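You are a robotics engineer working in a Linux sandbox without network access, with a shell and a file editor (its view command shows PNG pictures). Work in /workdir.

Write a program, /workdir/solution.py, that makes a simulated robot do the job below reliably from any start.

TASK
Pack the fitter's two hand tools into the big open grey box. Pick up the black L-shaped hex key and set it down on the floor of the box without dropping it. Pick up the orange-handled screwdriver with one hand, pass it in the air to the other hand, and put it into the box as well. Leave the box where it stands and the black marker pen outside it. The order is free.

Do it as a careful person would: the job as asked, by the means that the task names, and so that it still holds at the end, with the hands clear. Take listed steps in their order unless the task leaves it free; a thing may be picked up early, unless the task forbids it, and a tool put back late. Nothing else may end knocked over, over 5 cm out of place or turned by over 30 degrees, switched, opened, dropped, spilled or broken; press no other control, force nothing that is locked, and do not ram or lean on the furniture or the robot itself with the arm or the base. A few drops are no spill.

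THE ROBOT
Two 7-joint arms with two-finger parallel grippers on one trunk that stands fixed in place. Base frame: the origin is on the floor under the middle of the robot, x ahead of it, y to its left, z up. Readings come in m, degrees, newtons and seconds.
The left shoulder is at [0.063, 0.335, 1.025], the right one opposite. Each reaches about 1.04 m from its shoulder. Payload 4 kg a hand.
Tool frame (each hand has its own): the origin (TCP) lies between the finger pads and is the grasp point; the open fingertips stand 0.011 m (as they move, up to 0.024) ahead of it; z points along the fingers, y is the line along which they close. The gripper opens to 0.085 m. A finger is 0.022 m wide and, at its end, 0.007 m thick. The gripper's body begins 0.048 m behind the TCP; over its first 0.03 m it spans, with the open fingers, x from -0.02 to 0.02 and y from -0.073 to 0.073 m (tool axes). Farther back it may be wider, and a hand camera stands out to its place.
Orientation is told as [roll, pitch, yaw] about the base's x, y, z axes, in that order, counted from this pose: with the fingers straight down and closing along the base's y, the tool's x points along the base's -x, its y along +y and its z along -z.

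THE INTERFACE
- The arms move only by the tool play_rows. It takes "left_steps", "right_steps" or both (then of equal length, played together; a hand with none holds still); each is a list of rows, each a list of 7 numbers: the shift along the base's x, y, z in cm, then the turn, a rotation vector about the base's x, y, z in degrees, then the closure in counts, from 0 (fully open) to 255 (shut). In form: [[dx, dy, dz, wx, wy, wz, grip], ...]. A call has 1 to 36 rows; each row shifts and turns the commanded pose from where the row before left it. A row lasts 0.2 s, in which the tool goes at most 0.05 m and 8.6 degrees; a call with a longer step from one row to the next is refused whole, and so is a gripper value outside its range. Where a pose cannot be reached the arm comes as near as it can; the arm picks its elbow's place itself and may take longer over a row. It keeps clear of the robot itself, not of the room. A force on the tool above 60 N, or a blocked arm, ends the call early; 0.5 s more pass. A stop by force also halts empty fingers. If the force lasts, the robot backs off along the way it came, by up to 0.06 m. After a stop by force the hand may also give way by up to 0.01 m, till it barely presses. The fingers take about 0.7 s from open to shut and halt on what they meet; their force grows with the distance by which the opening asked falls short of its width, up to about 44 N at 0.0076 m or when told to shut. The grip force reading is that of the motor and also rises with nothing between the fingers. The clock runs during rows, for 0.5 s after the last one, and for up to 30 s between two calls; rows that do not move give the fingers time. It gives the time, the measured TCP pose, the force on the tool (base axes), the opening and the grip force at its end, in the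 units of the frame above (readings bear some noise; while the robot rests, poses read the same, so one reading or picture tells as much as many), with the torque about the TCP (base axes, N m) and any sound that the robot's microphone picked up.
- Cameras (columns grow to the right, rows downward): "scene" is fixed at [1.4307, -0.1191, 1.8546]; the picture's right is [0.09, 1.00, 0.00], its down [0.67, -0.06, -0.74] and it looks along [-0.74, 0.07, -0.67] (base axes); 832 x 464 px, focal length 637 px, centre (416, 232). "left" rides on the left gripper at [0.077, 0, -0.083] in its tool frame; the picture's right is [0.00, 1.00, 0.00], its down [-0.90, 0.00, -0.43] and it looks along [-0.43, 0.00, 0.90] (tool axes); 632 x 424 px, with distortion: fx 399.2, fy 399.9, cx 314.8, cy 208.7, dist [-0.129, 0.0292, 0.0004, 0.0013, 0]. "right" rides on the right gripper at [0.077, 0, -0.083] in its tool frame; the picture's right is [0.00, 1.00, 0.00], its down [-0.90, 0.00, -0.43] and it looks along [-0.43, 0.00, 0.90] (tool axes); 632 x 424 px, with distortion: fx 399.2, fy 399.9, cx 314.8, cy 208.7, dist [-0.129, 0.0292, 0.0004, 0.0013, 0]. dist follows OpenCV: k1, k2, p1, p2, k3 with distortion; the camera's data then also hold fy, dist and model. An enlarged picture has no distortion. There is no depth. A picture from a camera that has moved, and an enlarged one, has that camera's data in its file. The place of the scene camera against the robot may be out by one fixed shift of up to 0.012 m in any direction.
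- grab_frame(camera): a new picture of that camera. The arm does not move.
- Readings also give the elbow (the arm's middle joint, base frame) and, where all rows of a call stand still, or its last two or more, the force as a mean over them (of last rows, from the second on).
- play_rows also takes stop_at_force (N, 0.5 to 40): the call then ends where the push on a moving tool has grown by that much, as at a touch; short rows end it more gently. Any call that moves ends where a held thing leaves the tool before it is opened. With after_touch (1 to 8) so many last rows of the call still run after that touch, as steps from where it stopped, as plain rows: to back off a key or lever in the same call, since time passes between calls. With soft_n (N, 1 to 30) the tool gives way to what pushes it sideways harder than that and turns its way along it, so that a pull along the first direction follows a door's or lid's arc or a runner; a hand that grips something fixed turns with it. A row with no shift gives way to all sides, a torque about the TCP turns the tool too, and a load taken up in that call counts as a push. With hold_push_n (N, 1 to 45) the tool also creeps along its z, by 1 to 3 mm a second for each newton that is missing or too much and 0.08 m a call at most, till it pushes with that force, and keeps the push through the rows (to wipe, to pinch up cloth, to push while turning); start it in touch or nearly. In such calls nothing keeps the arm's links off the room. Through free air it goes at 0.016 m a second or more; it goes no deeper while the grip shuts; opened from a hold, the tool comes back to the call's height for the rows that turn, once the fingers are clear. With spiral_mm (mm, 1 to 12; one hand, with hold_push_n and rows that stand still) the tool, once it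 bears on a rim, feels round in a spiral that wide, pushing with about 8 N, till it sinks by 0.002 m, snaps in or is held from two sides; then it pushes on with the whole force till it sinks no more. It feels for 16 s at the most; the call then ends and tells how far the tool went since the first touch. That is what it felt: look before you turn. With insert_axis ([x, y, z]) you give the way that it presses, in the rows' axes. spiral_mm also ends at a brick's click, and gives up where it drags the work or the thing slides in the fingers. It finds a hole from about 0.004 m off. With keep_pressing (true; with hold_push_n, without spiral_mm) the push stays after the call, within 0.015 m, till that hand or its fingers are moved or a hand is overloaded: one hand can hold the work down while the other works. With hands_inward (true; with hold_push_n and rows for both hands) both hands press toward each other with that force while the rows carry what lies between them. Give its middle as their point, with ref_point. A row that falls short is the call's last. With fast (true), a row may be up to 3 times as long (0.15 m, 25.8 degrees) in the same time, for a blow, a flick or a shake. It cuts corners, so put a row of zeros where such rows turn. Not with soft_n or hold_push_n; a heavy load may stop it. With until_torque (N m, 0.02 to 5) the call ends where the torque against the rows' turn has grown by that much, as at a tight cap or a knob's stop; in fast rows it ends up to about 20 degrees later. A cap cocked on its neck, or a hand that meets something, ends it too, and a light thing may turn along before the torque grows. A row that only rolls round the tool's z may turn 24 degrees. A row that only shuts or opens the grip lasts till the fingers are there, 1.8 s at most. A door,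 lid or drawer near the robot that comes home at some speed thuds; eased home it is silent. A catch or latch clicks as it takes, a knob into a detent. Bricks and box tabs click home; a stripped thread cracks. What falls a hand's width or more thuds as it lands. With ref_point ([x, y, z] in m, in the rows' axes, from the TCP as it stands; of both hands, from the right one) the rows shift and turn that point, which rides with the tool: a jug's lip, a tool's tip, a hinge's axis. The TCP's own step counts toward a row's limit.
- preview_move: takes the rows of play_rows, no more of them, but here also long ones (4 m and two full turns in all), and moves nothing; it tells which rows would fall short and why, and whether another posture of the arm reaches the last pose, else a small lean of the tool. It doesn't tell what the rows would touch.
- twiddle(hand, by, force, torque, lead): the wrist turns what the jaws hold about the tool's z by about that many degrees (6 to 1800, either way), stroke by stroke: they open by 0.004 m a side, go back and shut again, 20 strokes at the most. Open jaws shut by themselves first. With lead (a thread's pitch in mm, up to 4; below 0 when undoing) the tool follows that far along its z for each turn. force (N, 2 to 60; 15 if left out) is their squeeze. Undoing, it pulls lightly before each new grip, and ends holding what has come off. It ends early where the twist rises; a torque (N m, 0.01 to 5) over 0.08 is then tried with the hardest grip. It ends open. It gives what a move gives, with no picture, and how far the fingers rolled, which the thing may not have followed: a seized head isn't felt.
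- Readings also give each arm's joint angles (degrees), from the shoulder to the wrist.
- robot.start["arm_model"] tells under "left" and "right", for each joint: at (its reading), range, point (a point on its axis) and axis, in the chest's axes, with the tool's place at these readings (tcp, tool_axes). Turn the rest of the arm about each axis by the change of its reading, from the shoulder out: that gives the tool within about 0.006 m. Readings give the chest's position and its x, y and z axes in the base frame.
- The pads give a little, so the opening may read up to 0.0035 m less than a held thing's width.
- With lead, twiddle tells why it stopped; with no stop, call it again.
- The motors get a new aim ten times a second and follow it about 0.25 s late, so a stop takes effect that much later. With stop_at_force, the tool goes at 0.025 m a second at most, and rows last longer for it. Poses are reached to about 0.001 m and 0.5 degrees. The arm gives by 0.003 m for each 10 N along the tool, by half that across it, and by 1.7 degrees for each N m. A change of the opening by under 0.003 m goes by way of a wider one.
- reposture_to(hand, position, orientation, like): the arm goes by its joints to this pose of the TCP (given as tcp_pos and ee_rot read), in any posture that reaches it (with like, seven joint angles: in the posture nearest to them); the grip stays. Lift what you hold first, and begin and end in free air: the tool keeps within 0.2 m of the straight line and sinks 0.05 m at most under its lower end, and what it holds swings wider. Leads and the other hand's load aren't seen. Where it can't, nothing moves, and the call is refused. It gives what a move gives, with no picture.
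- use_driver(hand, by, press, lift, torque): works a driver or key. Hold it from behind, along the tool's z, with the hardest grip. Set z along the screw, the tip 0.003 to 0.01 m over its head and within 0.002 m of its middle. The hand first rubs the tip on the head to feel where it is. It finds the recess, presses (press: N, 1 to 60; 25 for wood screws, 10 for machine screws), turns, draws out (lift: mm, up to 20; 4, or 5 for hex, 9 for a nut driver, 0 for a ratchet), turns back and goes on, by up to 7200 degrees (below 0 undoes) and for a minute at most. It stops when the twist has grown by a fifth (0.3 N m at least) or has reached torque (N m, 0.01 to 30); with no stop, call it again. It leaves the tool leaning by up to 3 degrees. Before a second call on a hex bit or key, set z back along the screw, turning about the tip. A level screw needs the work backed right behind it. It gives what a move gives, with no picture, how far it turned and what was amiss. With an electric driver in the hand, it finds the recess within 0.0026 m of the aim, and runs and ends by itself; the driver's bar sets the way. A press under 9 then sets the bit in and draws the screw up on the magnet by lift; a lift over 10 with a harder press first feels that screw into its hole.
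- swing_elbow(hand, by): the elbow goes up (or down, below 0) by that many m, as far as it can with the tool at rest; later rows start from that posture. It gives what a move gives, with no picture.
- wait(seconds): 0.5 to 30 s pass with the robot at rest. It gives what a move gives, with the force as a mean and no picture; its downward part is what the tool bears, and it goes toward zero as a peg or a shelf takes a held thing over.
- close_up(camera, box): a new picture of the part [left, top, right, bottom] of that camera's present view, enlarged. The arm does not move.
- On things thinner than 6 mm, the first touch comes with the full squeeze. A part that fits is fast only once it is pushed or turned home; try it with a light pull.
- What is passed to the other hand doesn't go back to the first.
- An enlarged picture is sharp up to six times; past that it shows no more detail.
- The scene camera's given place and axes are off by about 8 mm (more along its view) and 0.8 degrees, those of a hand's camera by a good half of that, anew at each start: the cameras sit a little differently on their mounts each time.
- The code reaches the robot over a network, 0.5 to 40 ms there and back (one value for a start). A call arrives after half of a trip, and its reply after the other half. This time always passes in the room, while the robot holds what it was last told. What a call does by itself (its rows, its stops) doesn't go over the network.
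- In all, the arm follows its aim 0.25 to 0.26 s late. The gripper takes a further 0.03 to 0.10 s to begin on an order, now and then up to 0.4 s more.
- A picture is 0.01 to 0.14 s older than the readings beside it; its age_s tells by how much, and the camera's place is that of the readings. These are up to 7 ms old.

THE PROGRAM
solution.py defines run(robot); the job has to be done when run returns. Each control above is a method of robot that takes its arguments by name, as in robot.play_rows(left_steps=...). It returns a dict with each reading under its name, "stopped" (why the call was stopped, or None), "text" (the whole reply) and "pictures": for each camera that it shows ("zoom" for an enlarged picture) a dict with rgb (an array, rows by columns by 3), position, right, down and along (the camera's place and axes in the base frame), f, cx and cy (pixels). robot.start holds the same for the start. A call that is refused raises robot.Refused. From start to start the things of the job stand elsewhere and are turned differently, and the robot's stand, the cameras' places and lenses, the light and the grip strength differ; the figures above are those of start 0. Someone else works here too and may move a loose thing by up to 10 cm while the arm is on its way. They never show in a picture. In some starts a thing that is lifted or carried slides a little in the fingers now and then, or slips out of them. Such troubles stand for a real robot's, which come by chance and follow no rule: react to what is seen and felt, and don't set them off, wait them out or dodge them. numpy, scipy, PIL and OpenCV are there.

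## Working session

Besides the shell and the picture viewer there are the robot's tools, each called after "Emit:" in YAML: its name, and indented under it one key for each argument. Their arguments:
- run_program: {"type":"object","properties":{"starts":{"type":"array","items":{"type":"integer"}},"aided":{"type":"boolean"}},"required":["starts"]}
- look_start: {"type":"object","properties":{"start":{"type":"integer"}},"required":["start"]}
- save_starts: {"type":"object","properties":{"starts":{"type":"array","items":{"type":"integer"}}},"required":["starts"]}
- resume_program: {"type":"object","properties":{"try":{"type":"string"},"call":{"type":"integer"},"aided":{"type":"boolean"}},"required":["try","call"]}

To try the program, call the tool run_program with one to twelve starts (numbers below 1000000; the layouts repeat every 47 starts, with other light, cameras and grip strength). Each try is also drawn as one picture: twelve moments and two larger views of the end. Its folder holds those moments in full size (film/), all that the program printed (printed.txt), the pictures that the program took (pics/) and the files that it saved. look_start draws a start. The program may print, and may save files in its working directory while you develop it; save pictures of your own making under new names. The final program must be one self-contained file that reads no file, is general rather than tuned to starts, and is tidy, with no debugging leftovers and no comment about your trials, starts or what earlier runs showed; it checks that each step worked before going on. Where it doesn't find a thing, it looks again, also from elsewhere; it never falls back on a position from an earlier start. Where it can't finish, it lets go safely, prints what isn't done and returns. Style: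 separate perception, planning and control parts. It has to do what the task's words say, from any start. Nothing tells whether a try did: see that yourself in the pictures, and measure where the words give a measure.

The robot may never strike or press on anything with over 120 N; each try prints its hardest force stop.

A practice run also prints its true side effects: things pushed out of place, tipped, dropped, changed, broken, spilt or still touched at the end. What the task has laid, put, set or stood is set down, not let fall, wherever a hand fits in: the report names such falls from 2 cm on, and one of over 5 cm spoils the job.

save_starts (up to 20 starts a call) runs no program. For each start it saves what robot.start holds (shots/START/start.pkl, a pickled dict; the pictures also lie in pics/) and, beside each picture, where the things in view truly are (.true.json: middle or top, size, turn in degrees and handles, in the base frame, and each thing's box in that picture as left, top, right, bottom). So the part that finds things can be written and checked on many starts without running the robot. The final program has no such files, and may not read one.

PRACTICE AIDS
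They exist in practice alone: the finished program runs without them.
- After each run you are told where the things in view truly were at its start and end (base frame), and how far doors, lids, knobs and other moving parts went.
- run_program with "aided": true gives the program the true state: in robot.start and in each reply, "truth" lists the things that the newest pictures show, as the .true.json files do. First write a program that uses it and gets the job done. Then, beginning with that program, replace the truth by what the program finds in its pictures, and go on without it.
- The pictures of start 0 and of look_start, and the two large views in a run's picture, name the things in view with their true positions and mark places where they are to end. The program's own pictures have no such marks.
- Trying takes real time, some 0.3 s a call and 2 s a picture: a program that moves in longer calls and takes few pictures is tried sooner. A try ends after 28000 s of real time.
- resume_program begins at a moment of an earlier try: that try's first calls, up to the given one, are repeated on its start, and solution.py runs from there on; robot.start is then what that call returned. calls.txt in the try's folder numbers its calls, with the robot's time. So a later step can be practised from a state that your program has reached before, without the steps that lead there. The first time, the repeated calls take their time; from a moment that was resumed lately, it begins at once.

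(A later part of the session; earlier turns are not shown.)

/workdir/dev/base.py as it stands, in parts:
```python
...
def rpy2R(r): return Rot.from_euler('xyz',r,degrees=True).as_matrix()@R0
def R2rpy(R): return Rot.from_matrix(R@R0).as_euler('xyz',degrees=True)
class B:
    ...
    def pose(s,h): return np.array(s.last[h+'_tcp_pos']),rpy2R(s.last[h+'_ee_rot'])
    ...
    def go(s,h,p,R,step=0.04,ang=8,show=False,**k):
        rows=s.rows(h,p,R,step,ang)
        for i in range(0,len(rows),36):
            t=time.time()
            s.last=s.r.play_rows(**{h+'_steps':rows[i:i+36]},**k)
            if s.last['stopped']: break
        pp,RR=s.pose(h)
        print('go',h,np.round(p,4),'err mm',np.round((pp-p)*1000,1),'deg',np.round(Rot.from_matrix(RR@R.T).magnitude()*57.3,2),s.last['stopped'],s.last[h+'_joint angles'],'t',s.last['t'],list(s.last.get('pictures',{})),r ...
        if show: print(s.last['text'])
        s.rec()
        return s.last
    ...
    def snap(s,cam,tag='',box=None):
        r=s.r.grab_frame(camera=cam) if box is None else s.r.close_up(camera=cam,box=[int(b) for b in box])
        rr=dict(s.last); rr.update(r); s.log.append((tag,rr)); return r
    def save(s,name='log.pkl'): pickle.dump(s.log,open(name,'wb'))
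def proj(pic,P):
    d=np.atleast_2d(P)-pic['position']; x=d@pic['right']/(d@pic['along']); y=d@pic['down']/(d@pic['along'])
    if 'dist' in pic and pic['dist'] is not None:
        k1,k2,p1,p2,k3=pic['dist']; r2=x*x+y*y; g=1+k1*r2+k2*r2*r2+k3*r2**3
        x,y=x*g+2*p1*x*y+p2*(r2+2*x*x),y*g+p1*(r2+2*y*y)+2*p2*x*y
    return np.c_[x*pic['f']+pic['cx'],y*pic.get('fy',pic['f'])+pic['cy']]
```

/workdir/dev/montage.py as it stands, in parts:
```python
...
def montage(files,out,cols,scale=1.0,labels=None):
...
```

```bash
cd /workdir; cat > dev/v1.py <<'E'
import sys; sys.path.insert(0,'dev')
from base import *; from montage import montage
log=pickle.load(open('runs/002_start0/log.pkl','rb'))
outs={}
for tag,r in log:
    if 'zoom' not in r.get('pictures',{}) or not tag: continue
    pic=r['pictures']['zoom']; p=np.array(r['right_tcp_pos']); R=rpy2R(r['right_ee_rot'])
    lat=1 if 'front' in tag else 0
    s=2200 if 'all' in tag else 4500
    U=(-0.12,0.12) if 'all' in tag else (-0.085,0.085); V=(-0.34,0.04) if 'all' in tag else (-0.14,0.04)
    u,v=np.meshgrid(np.arange(U[0],U[1],1/s),np.arange(V[0],V[1],1/s))
    P=p+u[...,None]*R[:,lat]+v[...,None]*R[:,2]
    q=proj(pic,P.reshape(-1,3)).reshape(u.shape+(2,)).astype(np.float32)
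    im=cv2.remap(pic['rgb'][...,::-1].copy(),q[...,0],q[...,1],cv2.INTER_CUBIC)
    im=(255*(im/255.)**0.6).astype(np.uint8)
    for a in np.arange(-0.34,0.14,0.02):
        x=int((a-U[0])*s); y=int((a-V[0])*s); col=(0,0,255) if abs(a)<1e-6 else (0,200,0)
        o=im.copy(); cv2.line(o,(x,0),(x,9999),col,1); cv2.line(o,(0,y),(9999,y),col,1); im=cv2.addWeighted(im,.6,o,.4,0)
        cv2.putText(im,'%d'%round(a*1000),(x+1,im.shape[0]-5),0,.35,(255,0,0),1); cv2.putText(im,'%d'%round(a*1000),(1,y-2),0,.4,(255,0,0),1)
    outs[tag]=im
k=['front0all','side0all','sideb0all']; montage([outs[i] for i in k],'dev/a.png',3,1,k)
k=['front0tip','front128tip','front255tip','side255tip']; montage([outs[i] for i in k],'dev/b.png',2,1,k)
E
python3 dev/v1.py
```

```text
(no output)
```

View /workdir/dev/a.png

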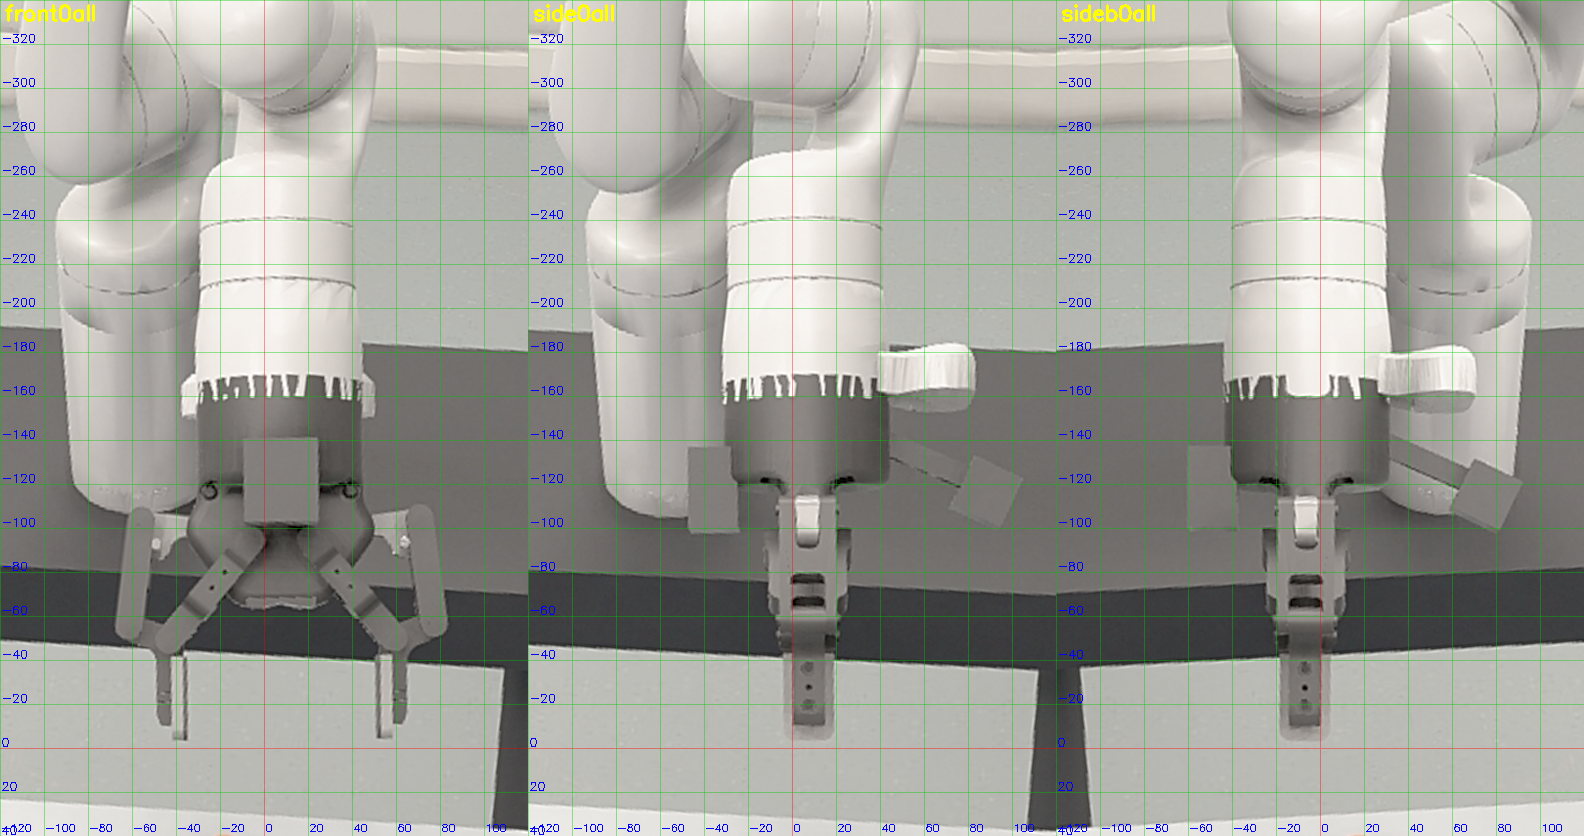

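View /workdir/dev/b.png

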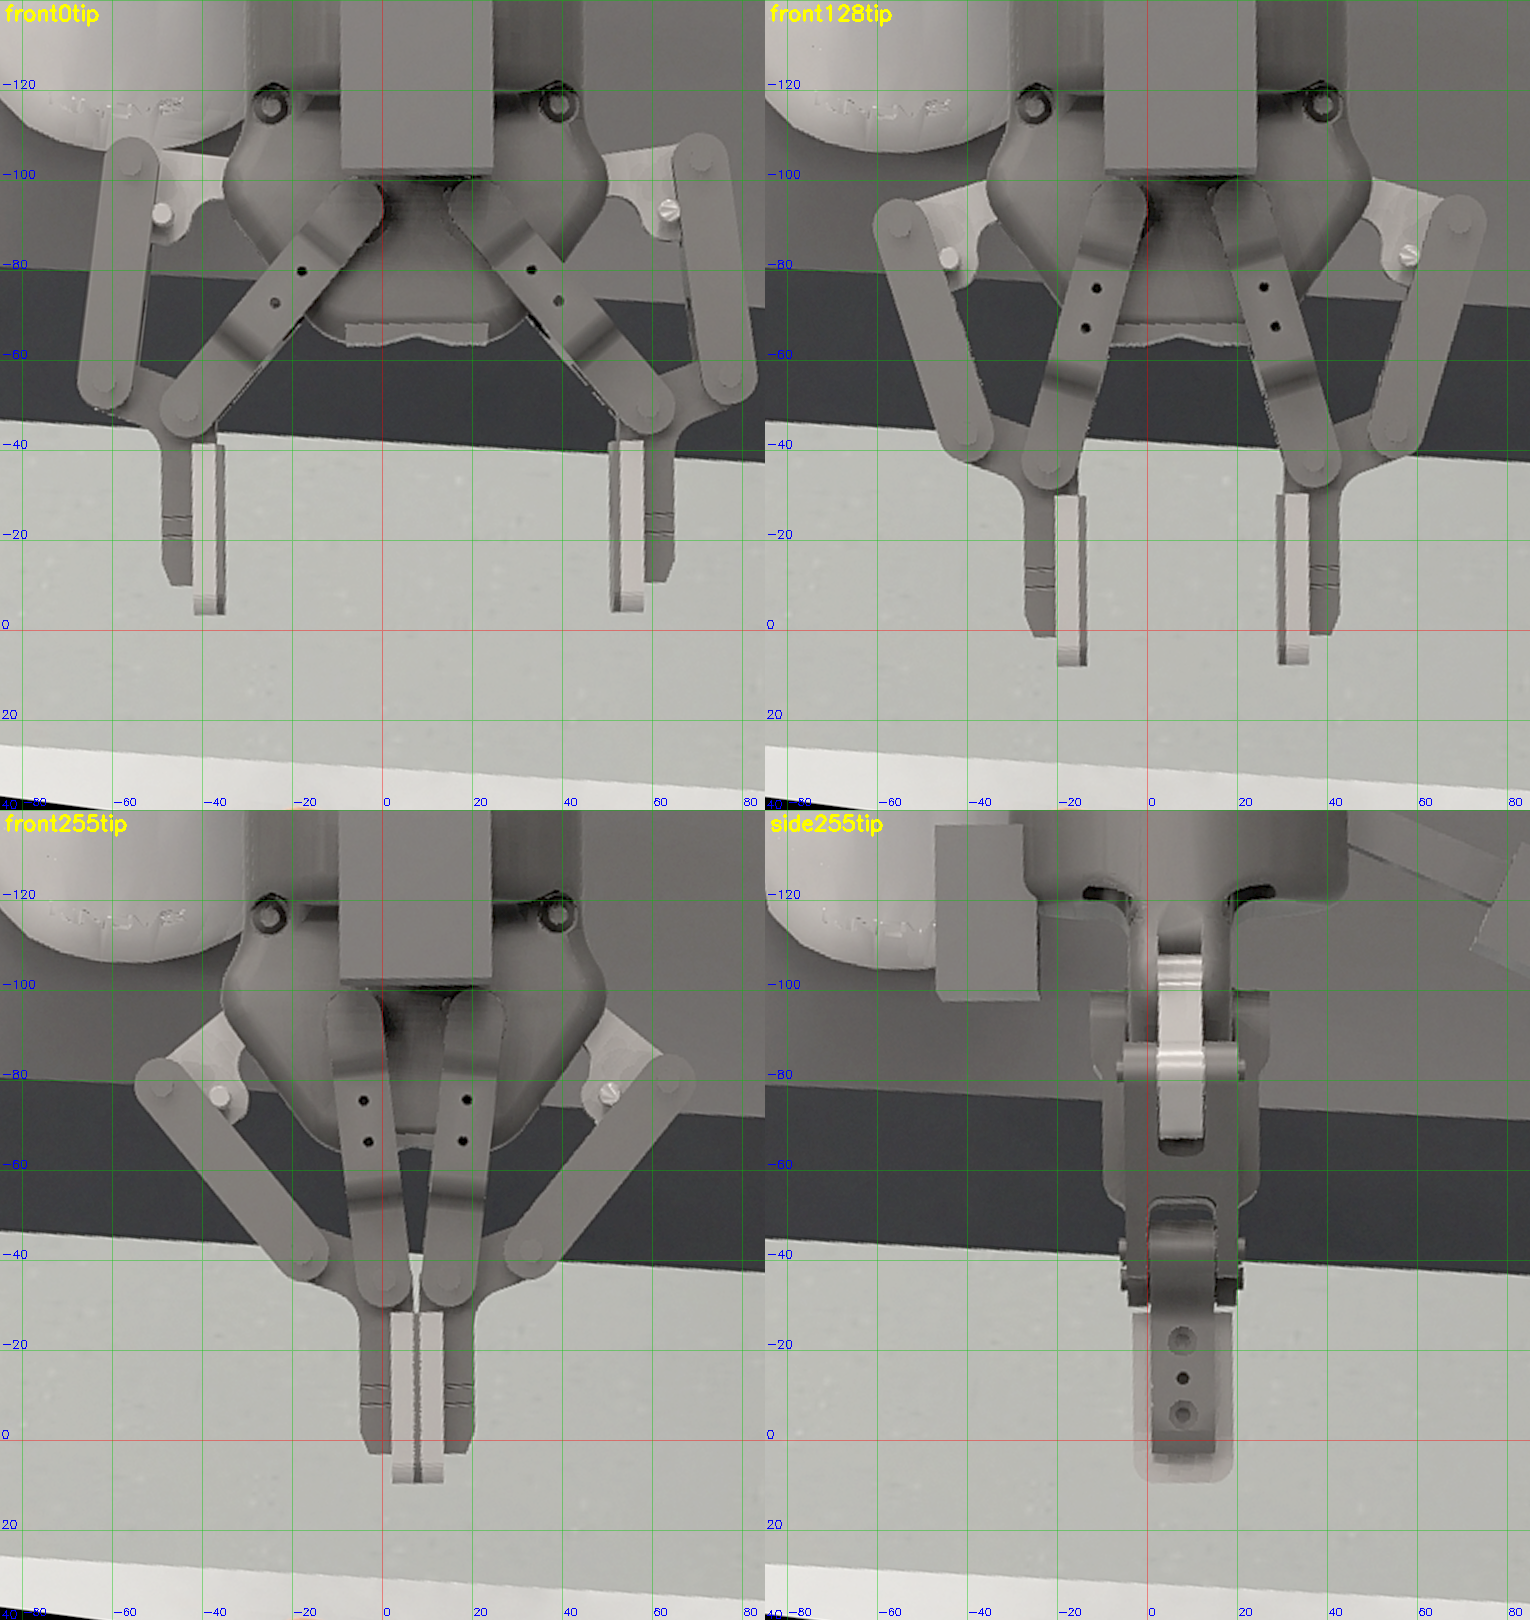

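```bash
cd /workdir; cat > dev/kin0.py <<'E'
def axis_rot(axis, ang):
    K=np.array([[0,-axis[2],axis[1]],[axis[2],0,-axis[0]],[-axis[1],axis[0],0]])
    a=np.asarray(ang)[...,None,None]
    return np.eye(3)+np.sin(a)*K+(1-np.cos(a))*(K@K)
class Kin:
    def __init__(s,start,h):
        m=start['arm_model'][h]; c=np.array(start['chest position']); A=np.array(start['chest axes']).T
        s.q0=np.radians(m['at']); s.lim=np.radians(m['range']); s.pt=np.array(m['point'])@A.T+c
        s.ax=np.array(m['axis'])@A.T; s.ax/=np.linalg.norm(s.ax,axis=1)[:,None]
        s.tcp=A@np.array(m['tcp'])+c; s.R=A@np.array(m['tool_axes']).T
    def fk(s,q):
        q=np.atleast_2d(q); n=len(q); R=np.tile(np.eye(3),(n,1,1)); t=np.zeros((n,3)); P=[];X=[]
        for j in range(7):
            P.append(R@s.pt[j]+t); X.append(R@s.ax[j])
            R=R@axis_rot(s.ax[j],q[:,j]-s.q0[j]); t=P[-1]-R@s.pt[j]
        return R@s.tcp+t,R@s.R,np.stack(P,1),np.stack(X,1)
    def ik(s,p,R,q,it=60):
        q=np.array(q,float)[None]
        for i in range(it):
            pp,RR,P,X=s.fk(q)
            e=np.r_[p-pp[0],0.3*Rot.from_matrix(R@RR[0].T).as_rotvec()]
            J=np.r_[np.cross(X[0],pp[0]-P[0]).T,0.3*X[0].T]
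            Ji=J.T@np.linalg.inv(J@J.T+1e-4*np.eye(6))
            z=np.zeros(7); z[2]=-0.3*q[0,2]*(i<it-10)
            d=Ji@e+z-Ji@J@z; d*=min(1,0.3/np.abs(d).max()); q=np.clip(q+d,s.lim[:,0]+.02,s.lim[:,1]-.02)
        return q[0],np.linalg.norm(e)
def look_pose(cam,target,yaw):
    al=np.array(target,float)-cam; al/=np.linalg.norm(al)
    r=np.array([-np.sin(np.radians(yaw)),np.cos(np.radians(yaw)),0]); r-=al*(r@al); r/=np.linalg.norm(r); d=np.cross(al,r)
    C=np.array([[0,1,0],[-.9026,0,-.4305],[-.4305,0,.9026]]).T
    R=np.c_[r,d,al]@C.T
    return np.array(cam)-R@np.array([.077,0,-.083]),R
E
python3 - <<'E'
exec(open('dev/base.py').read()); exec(open('dev/kin0.py').read())
st=pickle.load(open('shots/0/start.pkl','rb')); log=pickle.load(open('runs/002_start0/log.pkl','rb'))
np.set_printoptions(precision=4,suppress=True,linewidth=150)
for h in ('left','right'):
    k=Kin(st,h); seen=set()
    for tag,r in log:
        q=tuple(np.round(r[h+'_joint angles']))
        if q in seen: continue
        seen.add(q)
        p,R,P,X=k.fk(np.radians(r[h+'_joint angles']))
        print(h,q,(p[0]-r[h+'_tcp_pos'])*1000,Rot.from_matrix(R[0]@rpy2R(r[h+'_ee_rot']).T).as_rotvec(degrees=True),P[0,3]-r[h+'_elbow'])
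    p,R,P,X=k.fk(np.zeros(7)); print(p,R,P,X,sep='\n')
for i in (1,4,15):
  st=pickle.load(open(f'shots/{i}/start.pkl','rb'))
  for h in ('left','right'):
    p,R,P,X=Kin(st,h).fk(np.zeros(7)); print(p,P[0,[1,3,5]].ravel())
E
cat > dev/ex2.py <<'E'
def run(robot):
    b=B(robot); K={h:Kin(robot.start,h) for h in ('left','right')}
    def rep(h,p,R,q7=None):
        q=np.radians(b.last[h+'_joint angles'])
        if q7 is not None: q[6]=np.radians(q7)
        q,e=K[h].ik(np.array(p),R,q); t=b.last['t']; w=time.time()
        try:
            b.last=robot.reposture_to(hand=h,position=list(map(float,p)),orientation=list(map(float,R2rpy(R))),like=list(map(float,np.degrees(q))))
        except robot.Refused as ex:
            print('refused',ex,np.degrees(q).round(1),e); return
        pp,RR=b.pose(h)
        print('rep',h,np.round(p,3),'ikerr',round(e,4),np.degrees(q).round(1),b.last[h+'_joint angles'],'err',((pp-p)*1000).round(1),round(Rot.from_matrix(RR@R.T).magnitude()*57.3,2),'dt',round(b.last['t']-t,1),round(time.time()-w,1),b.last['stopped'],[k for k in b.last if not k.startswith(('left_','right_','chest'))])
    def zoom(h,P,half,tag):
        pic=b.snap(h,tag)['pictures'][h]; c=proj(pic,P)[0]; hp=half*pic['f']/((np.array(P)-pic['position'])@pic['along'])
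        b.snap(h,tag+'_z',[max(0,c[0]-hp),max(0,c[1]-hp*.67),min(632,c[0]+hp),min(424,c[1]+hp*.67)])
    rep('right',*look_pose([0.55,-0.283,1.12],[0.55,-0.283,0.8],-124),q7=30); zoom('right',[0.55,-0.283,0.815],0.12,'sd')
    rep('right',*look_pose([0.62,-0.122,1.10],[0.62,-0.122,0.8],-110),q7=30); zoom('right',[0.62,-0.122,0.802],0.07,'key')
    rep('right',*look_pose([0.72,-0.25,1.2],[0.72,-0.25,0.8],-180),q7=-30); b.snap('right','dev')
    rep('right',*look_pose([0.66,-0.5,1.05],[0.69,-0.2,0.83],90),q7=-100); zoom('right',[0.69,-0.2,0.84],0.15,'devside')
    rep('right',*look_pose([0.45,-0.3,1.25],[0.7,-0.3,0.8],0),q7=150); b.snap('right','front'); b.snap('right','fl',[0,220,300,424]); b.snap('right','fr',[332,220,632,424])
    rep('left',*look_pose([0.63,0.15,1.42],[0.63,0.15,0.8],180),q7=-30); b.snap('left','tote')
    rep('left',*look_pose([0.63,0.15,1.42],[0.63,0.15,0.8],90),q7=50); b.snap('left','tote2')
    rep('left',*look_pose([0.3,0.15,1.3],[0.63,0.15,0.9],0),q7=140); b.snap('left','tote3')
    b.save()
E
cat dev/base.py dev/kin0.py dev/ex2.py > solution.py
```

```text
left (np.float64(-77.0), np.float64(24.0), np.float64(-103.0), np.float64(66.0), np.float64(26.0), np.float64(118.0), np.float64(166.0)) [-0.471  -0.1072 -0.1605] [ 0.0337  0.0661 -0.055 ] [-0.003  -0.0015  0.    ]
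left (np.float64(-77.0), np.float64(24.0), np.float64(-103.0), np.float64(66.0), np.float64(26.0), np.float64(117.0), np.float64(166.0)) [ 0.0532 -0.2374 -0.1608] [ 0.0097 -0.031  -0.055 ] [-0.003  -0.0015  0.    ]
left (np.float64(-78.0), np.float64(24.0), np.float64(-103.0), np.float64(66.0), np.float64(26.0), np.float64(118.0), np.float64(166.0)) [-0.578   0.4632 -0.2826] [0.0374 0.0319 0.0772] [-0.0001 -0.0005  0.0006]
[[0.0599 0.3285 2.0693]]
[[[-1.     -0.      0.0001]
  [ 0.     -1.      0.    ]
  [ 0.0001  0.      1.    ]]]
[[[0.0599 0.3299 0.8963]
  [0.0599 0.3353 1.0247]
  [0.0599 0.3416 1.2351]
  [0.0599 0.3353 1.4454]
  [0.0599 0.3289 1.6539]
  [0.0599 0.3288 1.7598]
  [0.0599 0.3285 1.9273]]]
[[[ 0.      0.     -1.    ]
  [-0.      1.      0.    ]
  [ 0.     -0.      1.    ]
  [ 0.0001  1.      0.    ]
  [ 0.0001 -0.      1.    ]
  [ 0.0001  1.     -0.    ]
  [ 0.0001  0.      1.    ]]]
right (np.float64(29.0), np.float64(3.0), np.float64(-3.0), np.float64(80.0), np.float64(0.0), np.float64(96.0), np.float64(148.0)) [-0.1956 -0.1534 -0.136 ] [-0.0099 -0.0153  0.0691] [ 0.0007 -0.0001  0.0017]
right (np.float64(46.0), np.float64(10.0), np.float64(28.0), np.float64(124.0), np.float64(52.0), np.float64(7.0), np.float64(115.0)) [ 0.1153  0.014  -0.1557] [-0.0382 -0.0379 -0.0348] [-0.0026  0.0001  0.0003]
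right (np.float64(46.0), np.float64(10.0), np.float64(28.0), np.float64(124.0), np.float64(53.0), np.float64(7.0), np.float64(115.0)) [-0.0291 -0.6265 -0.509 ] [-0.0378  0.0038 -0.0776] [ 0.0005  0.0006 -0.0021]
right (np.float64(62.0), np.float64(11.0), np.float64(47.0), np.float64(125.0), np.float64(19.0), np.float64(4.0), np.float64(58.0)) [-0.0093 -0.7672 -0.1427] [-0.033   0.0018  0.0323] [-0.0006  0.0007 -0.002 ]
right (np.float64(46.0), np.float64(10.0), np.float64(28.0), np.float64(125.0), np.float64(57.0), np.float64(7.0), np.float64(110.0)) [-0.4507 -0.5522 -0.5355] [-0.0576  0.064  -0.1078] [ 0.0005 -0.0015 -0.0006]
right (np.float64(-29.0), np.float64(21.0), np.float64(-64.0), np.float64(122.0), np.float64(87.0), np.float64(33.0), np.float64(176.0)) [0.1394 0.6913 0.4574] [-0.003  -0.064   0.0923] [-0.0019  0.0042  0.0021]
[[ 0.0599 -0.3288  2.0694]]
[[[-1.     -0.0003 -0.0001]
  [ 0.0003 -1.     -0.    ]
  [-0.0002 -0.      1.    ]]]
[[[ 0.0599 -0.3301  0.8963]
  [ 0.0599 -0.3355  1.0247]
  [ 0.0598 -0.3419  1.235 ]
  [ 0.0599 -0.3355  1.4455]
  [ 0.0599 -0.3291  1.6539]
  [ 0.0598 -0.3289  1.7599]
  [ 0.0599 -0.3288  1.9274]]]
[[[ 0.      0.      1.    ]
  [ 0.0001  1.      0.    ]
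  [ 0.     -0.     -1.    ]
  [ 0.0001  1.      0.    ]
  [ 0.0001 -0.     -1.    ]
  [ 0.0002  1.      0.    ]
  [ 0.0001  0.     -1.    ]]]
[[0.06   0.3287 2.0693]] [0.0599 0.3355 1.0247 0.06   0.3354 1.4454 0.06   0.3289 1.7598]
[[ 0.0598 -0.3286  2.0694]] [ 0.0598 -0.3353  1.0247  0.0599 -0.3353  1.4455  0.0599 -0.3288  1.7599]
[[0.0599 0.3286 2.0695]] [0.06   0.3354 1.0249 0.06   0.3353 1.4457 0.0599 0.3288 1.76  ]
[[ 0.06   -0.3286  2.0696]] [ 0.0598 -0.3353  1.0249  0.0598 -0.3353  1.4457  0.0599 -0.3287  1.7601]
[[0.06   0.3287 2.0697]] [0.06   0.3354 1.025  0.06   0.3354 1.4458 0.06   0.3288 1.7602]
[[ 0.06   -0.3288  2.0696]] [ 0.0599 -0.3354  1.025   0.0601 -0.3354  1.4458  0.06   -0.3288  1.7601]
```

Emit:
run_program:
  starts: [0]

```text
start 0: the program ran to its end; ended at 46 s after 21 calls; force stops 0; side effects: none; picture: runs/003_start0/film.png
truly, at the start (base frame, m): hex key middle [0.62, -0.122, 0.802], turned 160.0 degrees; grey tote middle [0.631, 0.15, 0.89], turned 0.0 degrees; cross screwdriver middle [0.55, -0.283, 0.815], turned -34.0 degrees
truly, at the end (base frame, m): hex key middle [0.62, -0.122, 0.802], turned 160.0 degrees; grey tote middle [0.631, 0.15, 0.89], turned 0.0 degrees; cross screwdriver middle [0.55, -0.283, 0.815], turned -34.0 degrees; amber charger hood middle [0.718, -0.177, 0.873], turned to -0.0 degrees (shut 0.0, open 80.0); red charger probe middle [0.718, -0.229, 0.856], slid to 0.0 (shut 0.0, open 0.013); orange charge button middle [0.72, -0.298, 0.845], slid to -0.0 (shut 0.0, open 0.003); charger contact pin middle [0.718, -0.121, 0.854], slid to -0.0 (shut 0.0, open 0.004); black charge dial middle [0.797, -0.278, 0.849], turned to 0.0 degrees (shut 0.0, open 90.0); red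 tester probe middle [0.722, -0.52, 0.856], slid to 0.0 (shut 0.0, open 0.013)
truly, parts that move: orange charge button slides from 0 (shut) to 3 (open) mm: -0 at the start, -0 to -0 on the way, -0 at the end; red charger probe slides from 0 (shut) to 13 (open) mm: 0 at the start, 0 to 0 on the way, 0 at the end; amber charger hood turns from 0 (shut) to 80 (open) degrees: -0 at the start, -0 to -0 on the way, -0 at the end; black charge dial turns from 0 (shut) to 90 (open) degrees: 0 at the start, 0 to 0 on the way, 0 at the end; red tester probe slides from 0 (shut) to 13 (open) mm: 0 at the start, 0 to 0 on the way, 0 at the end; green test button slides from 0 (shut) to 3 (open) mm: -0 at the start, -0 to -0 on the way, -0 at the end; top left drawer slides from 0 (shut) to 380 (open) mm: 0 at the start, 0 to 0 on the way, 0 at the end; charger contact pin slides from 0 (shut) to 4 (open) mm: -0 at the start, -0 to -0 on the way, -0 at the end
rep right [ 0.531 -0.311  1.012] ikerr 0.0 [-13.1  17.1   0.   98.5 -28.3  58.1  83. ] [-12.4, 17.0, 0.8, 98.6, -28.4, 58.2, 83.1] err [-0.2  0.2  0.2] 0.15 dt 4.1 2.9 None ['stopped', 'text', 't', 'pictures']
rep right [ 0.608 -0.154  0.992] ikerr 0.0 [  5.7  30.5  -0.   81.2 -26.7  59.6  76.3] [5.2, 30.6, -0.7, 81.1, -26.2, 59.6, 75.8] err [-0.2 -0.2 -0. ] 0.15 dt 1.7 1.0 None ['stopped', 'text', 't', 'pictures']
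rep right [ 0.686 -0.25   1.092] ikerr 0.0 [  9.1  26.3   0.   69.2   4.5  59.3 -10.5] [10.1, 26.4, 1.8, 69.0, 3.3, 59.7, -9.7] err [-0.2  0.3  0.1] 0.32 dt 5.1 2.9 None ['stopped', 'text', 't', 'pictures']
rep right [ 0.669 -0.393  1.014] ikerr 0.0 [-19.7  47.3  -0.   47.3 -27.9  91.2 -72.5] [-19.5, 47.3, 0.8, 47.0, -28.5, 91.6, -72.2] err [ 0.3 -0.1  0.5] 0.15 dt 3.9 2.5 None ['stopped', 'text', 't', 'pictures']
rep right [ 0.532 -0.3    1.172] ikerr 0.0067 [  0.8  20.4  -4.8  58.4   2.   97.7 173.9] [0.1, 20.6, -6.3, 58.2, 2.8, 98.0, 174.5] err [-0.1  0.5 -0.1] 0.25 dt 13.2 8.0 None ['stopped', 'text', 't', 'pictures']
rep left [0.596 0.15  1.312] ikerr 0.0 [ 23.9  27.3  -0.   24.9  10.3 104.  -19.2] [24.8, 27.3, 3.8, 24.7, 7.5, 104.1, -18.2] err [-0.   0.   0.1] 0.28 dt 8.9 5.6 None ['stopped', 'text', 't', 'pictures']
refused it found no way there; nothing moved [  1.8  67.1   0.    3.1 -43.3 115.9  36.7] 0.34031964022423133
rep left [0.395 0.15  1.238] ikerr 0.0 [ 34.4   2.2  -0.   70.6   7.9  95.6 147.1] [29.8, 2.2, -5.0, 70.6, 8.3, 95.4, 146.8] err [0.5 0.1 0.2] 0.2 dt 9.2 4.8 None ['stopped', 'text', 't', 'pictures']
```

```bash
cd /workdir; python3 - <<'E'
exec(open('dev/base.py').read()); sys.path.insert(0,'dev'); from montage import montage
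log=pickle.load(open('runs/003_start0/log.pkl','rb'))
D={t:list(r['pictures'].values())[0]['rgb'][...,::-1].copy() for t,r in log if r.get('pictures')}
k=['sd','sd_z','key_z','dev','devside_z','front','fl','tote','tote3']
montage([D[i] for i in k],'dev/a.png',3,1,k)
E
```

```text
(no output)
```

View /workdir/dev/a.png

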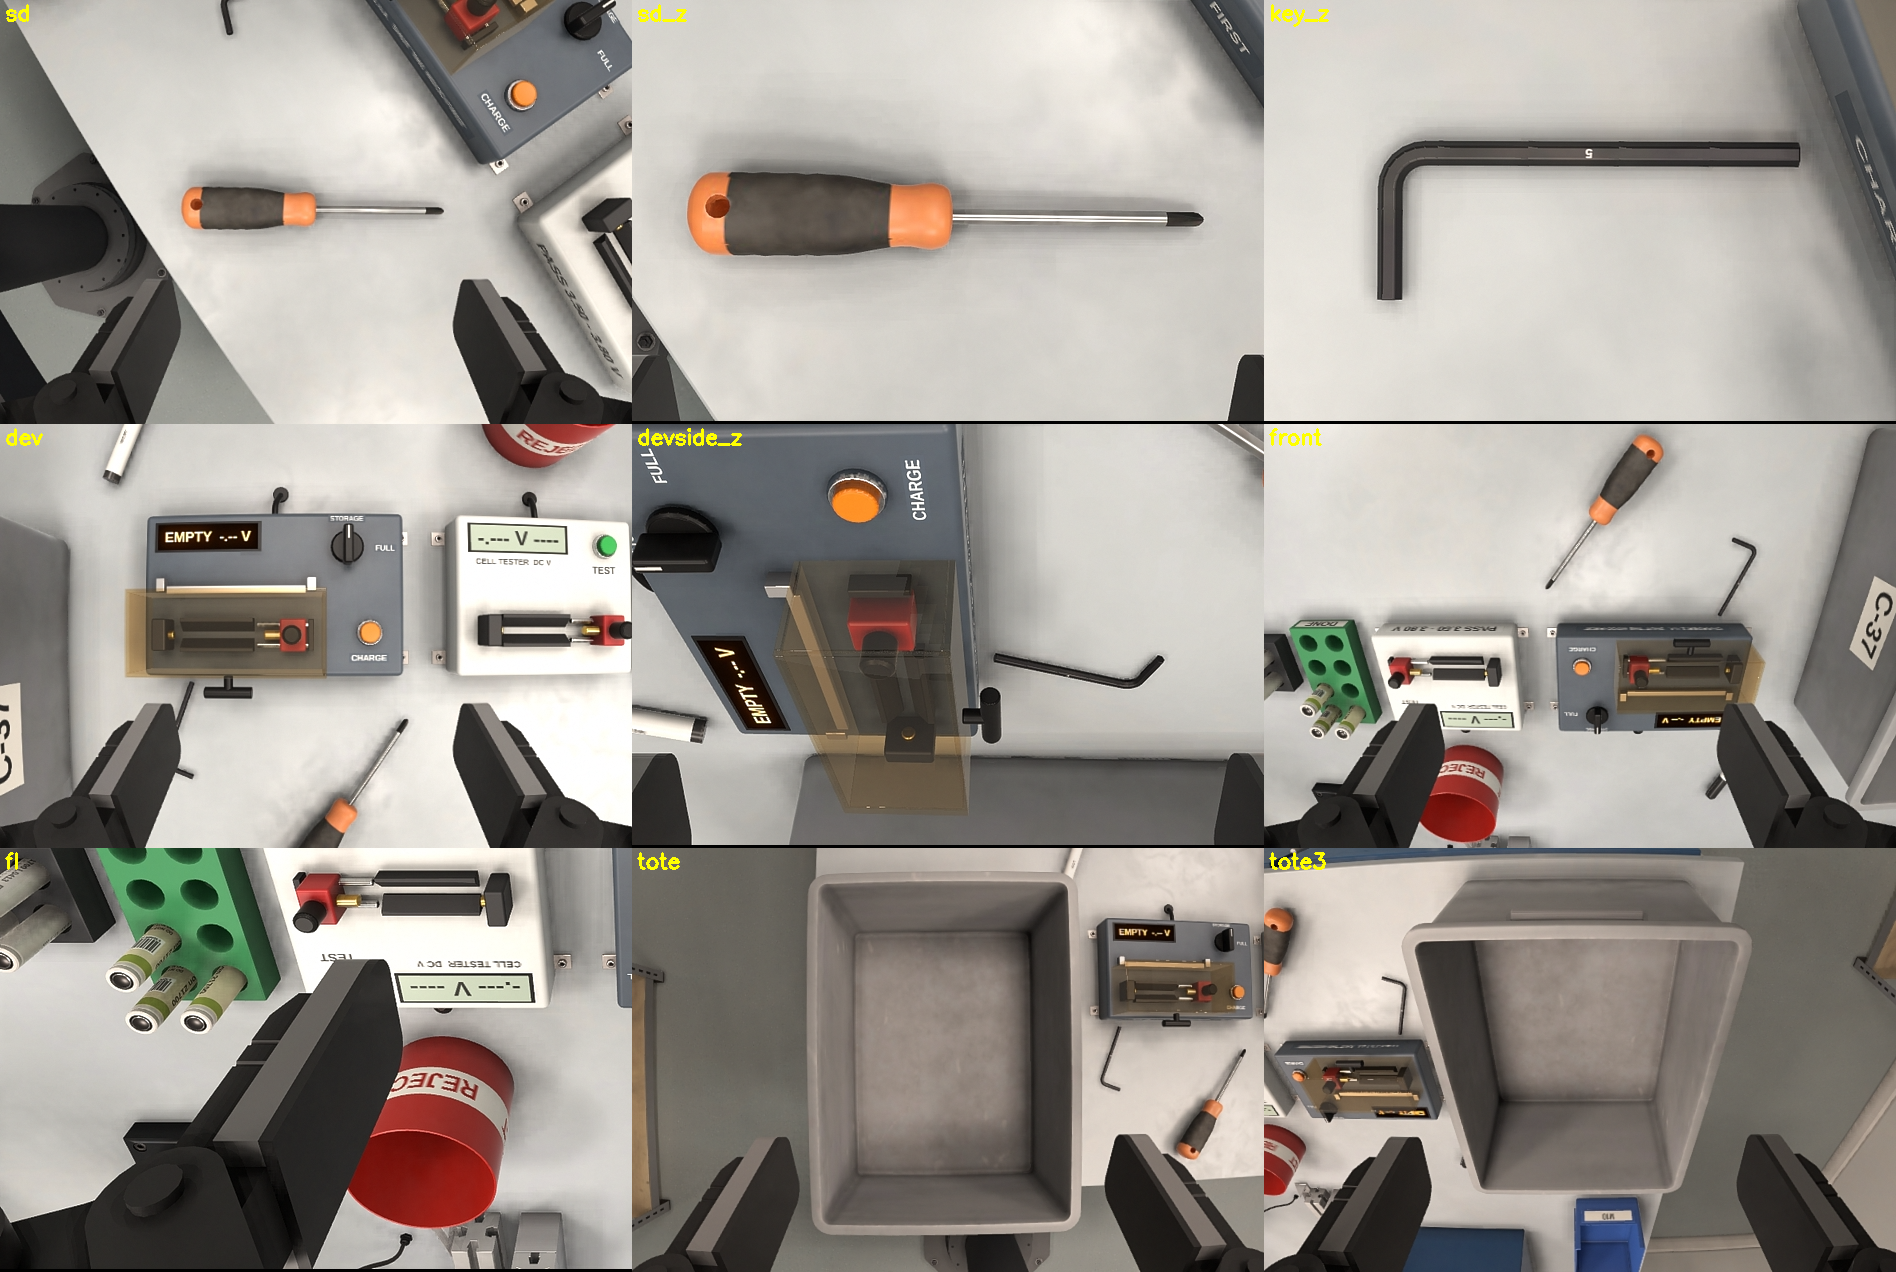

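```bash
cd /workdir; cat > dev/ex3.py <<'E'
def run(robot):
    b=B(robot); K={h:Kin(robot.start,h) for h in ('left','right')}
    def rep(h,p,R,q7=None):
        q=np.radians(b.last[h+'_joint angles'])
        if q7 is not None: q[6]=np.radians(q7); q[0]=np.radians(20); q[2]=0; q[4]=0
        q,e=K[h].ik(np.array(p),R,q); t=b.last['t']; w=time.time()
        try:
            b.last=robot.reposture_to(hand=h,position=list(map(float,p)),orientation=list(map(float,R2rpy(R))),like=list(map(float,np.degrees(q))))
        except robot.Refused as ex:
            print('refused',ex,np.degrees(q).round(1),e); return
    b.log.append(('start',robot.start))
    tote=np.array([t for t in robot.start['truth'] if 'tote' in t['name']][0]['centre'])
    rep('left',*look_pose([min(tote[0],0.78),tote[1]+0.03,1.36],[tote[0],tote[1],0.9],180),q7=-30); b.snap('left','tote')
    rep('right',*look_pose([0.56,-0.27,1.22],[0.56,-0.27,0.8],-180),q7=-20); b.snap('right','a')
    for tag,c in (('b',[0.68,-0.42,1.2]),('c',[0.78,-0.28,1.2]),('d',[0.68,-0.14,1.2])):
        b.go('right',*look_pose(c,[c[0]-0.03,c[1],0.8],-180)); b.snap('right',tag)
    b.snap('scene','scene')
    b.save()
E
cat dev/base.py dev/kin0.py dev/ex3.py > solution.py
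```

```text
(no output)
```

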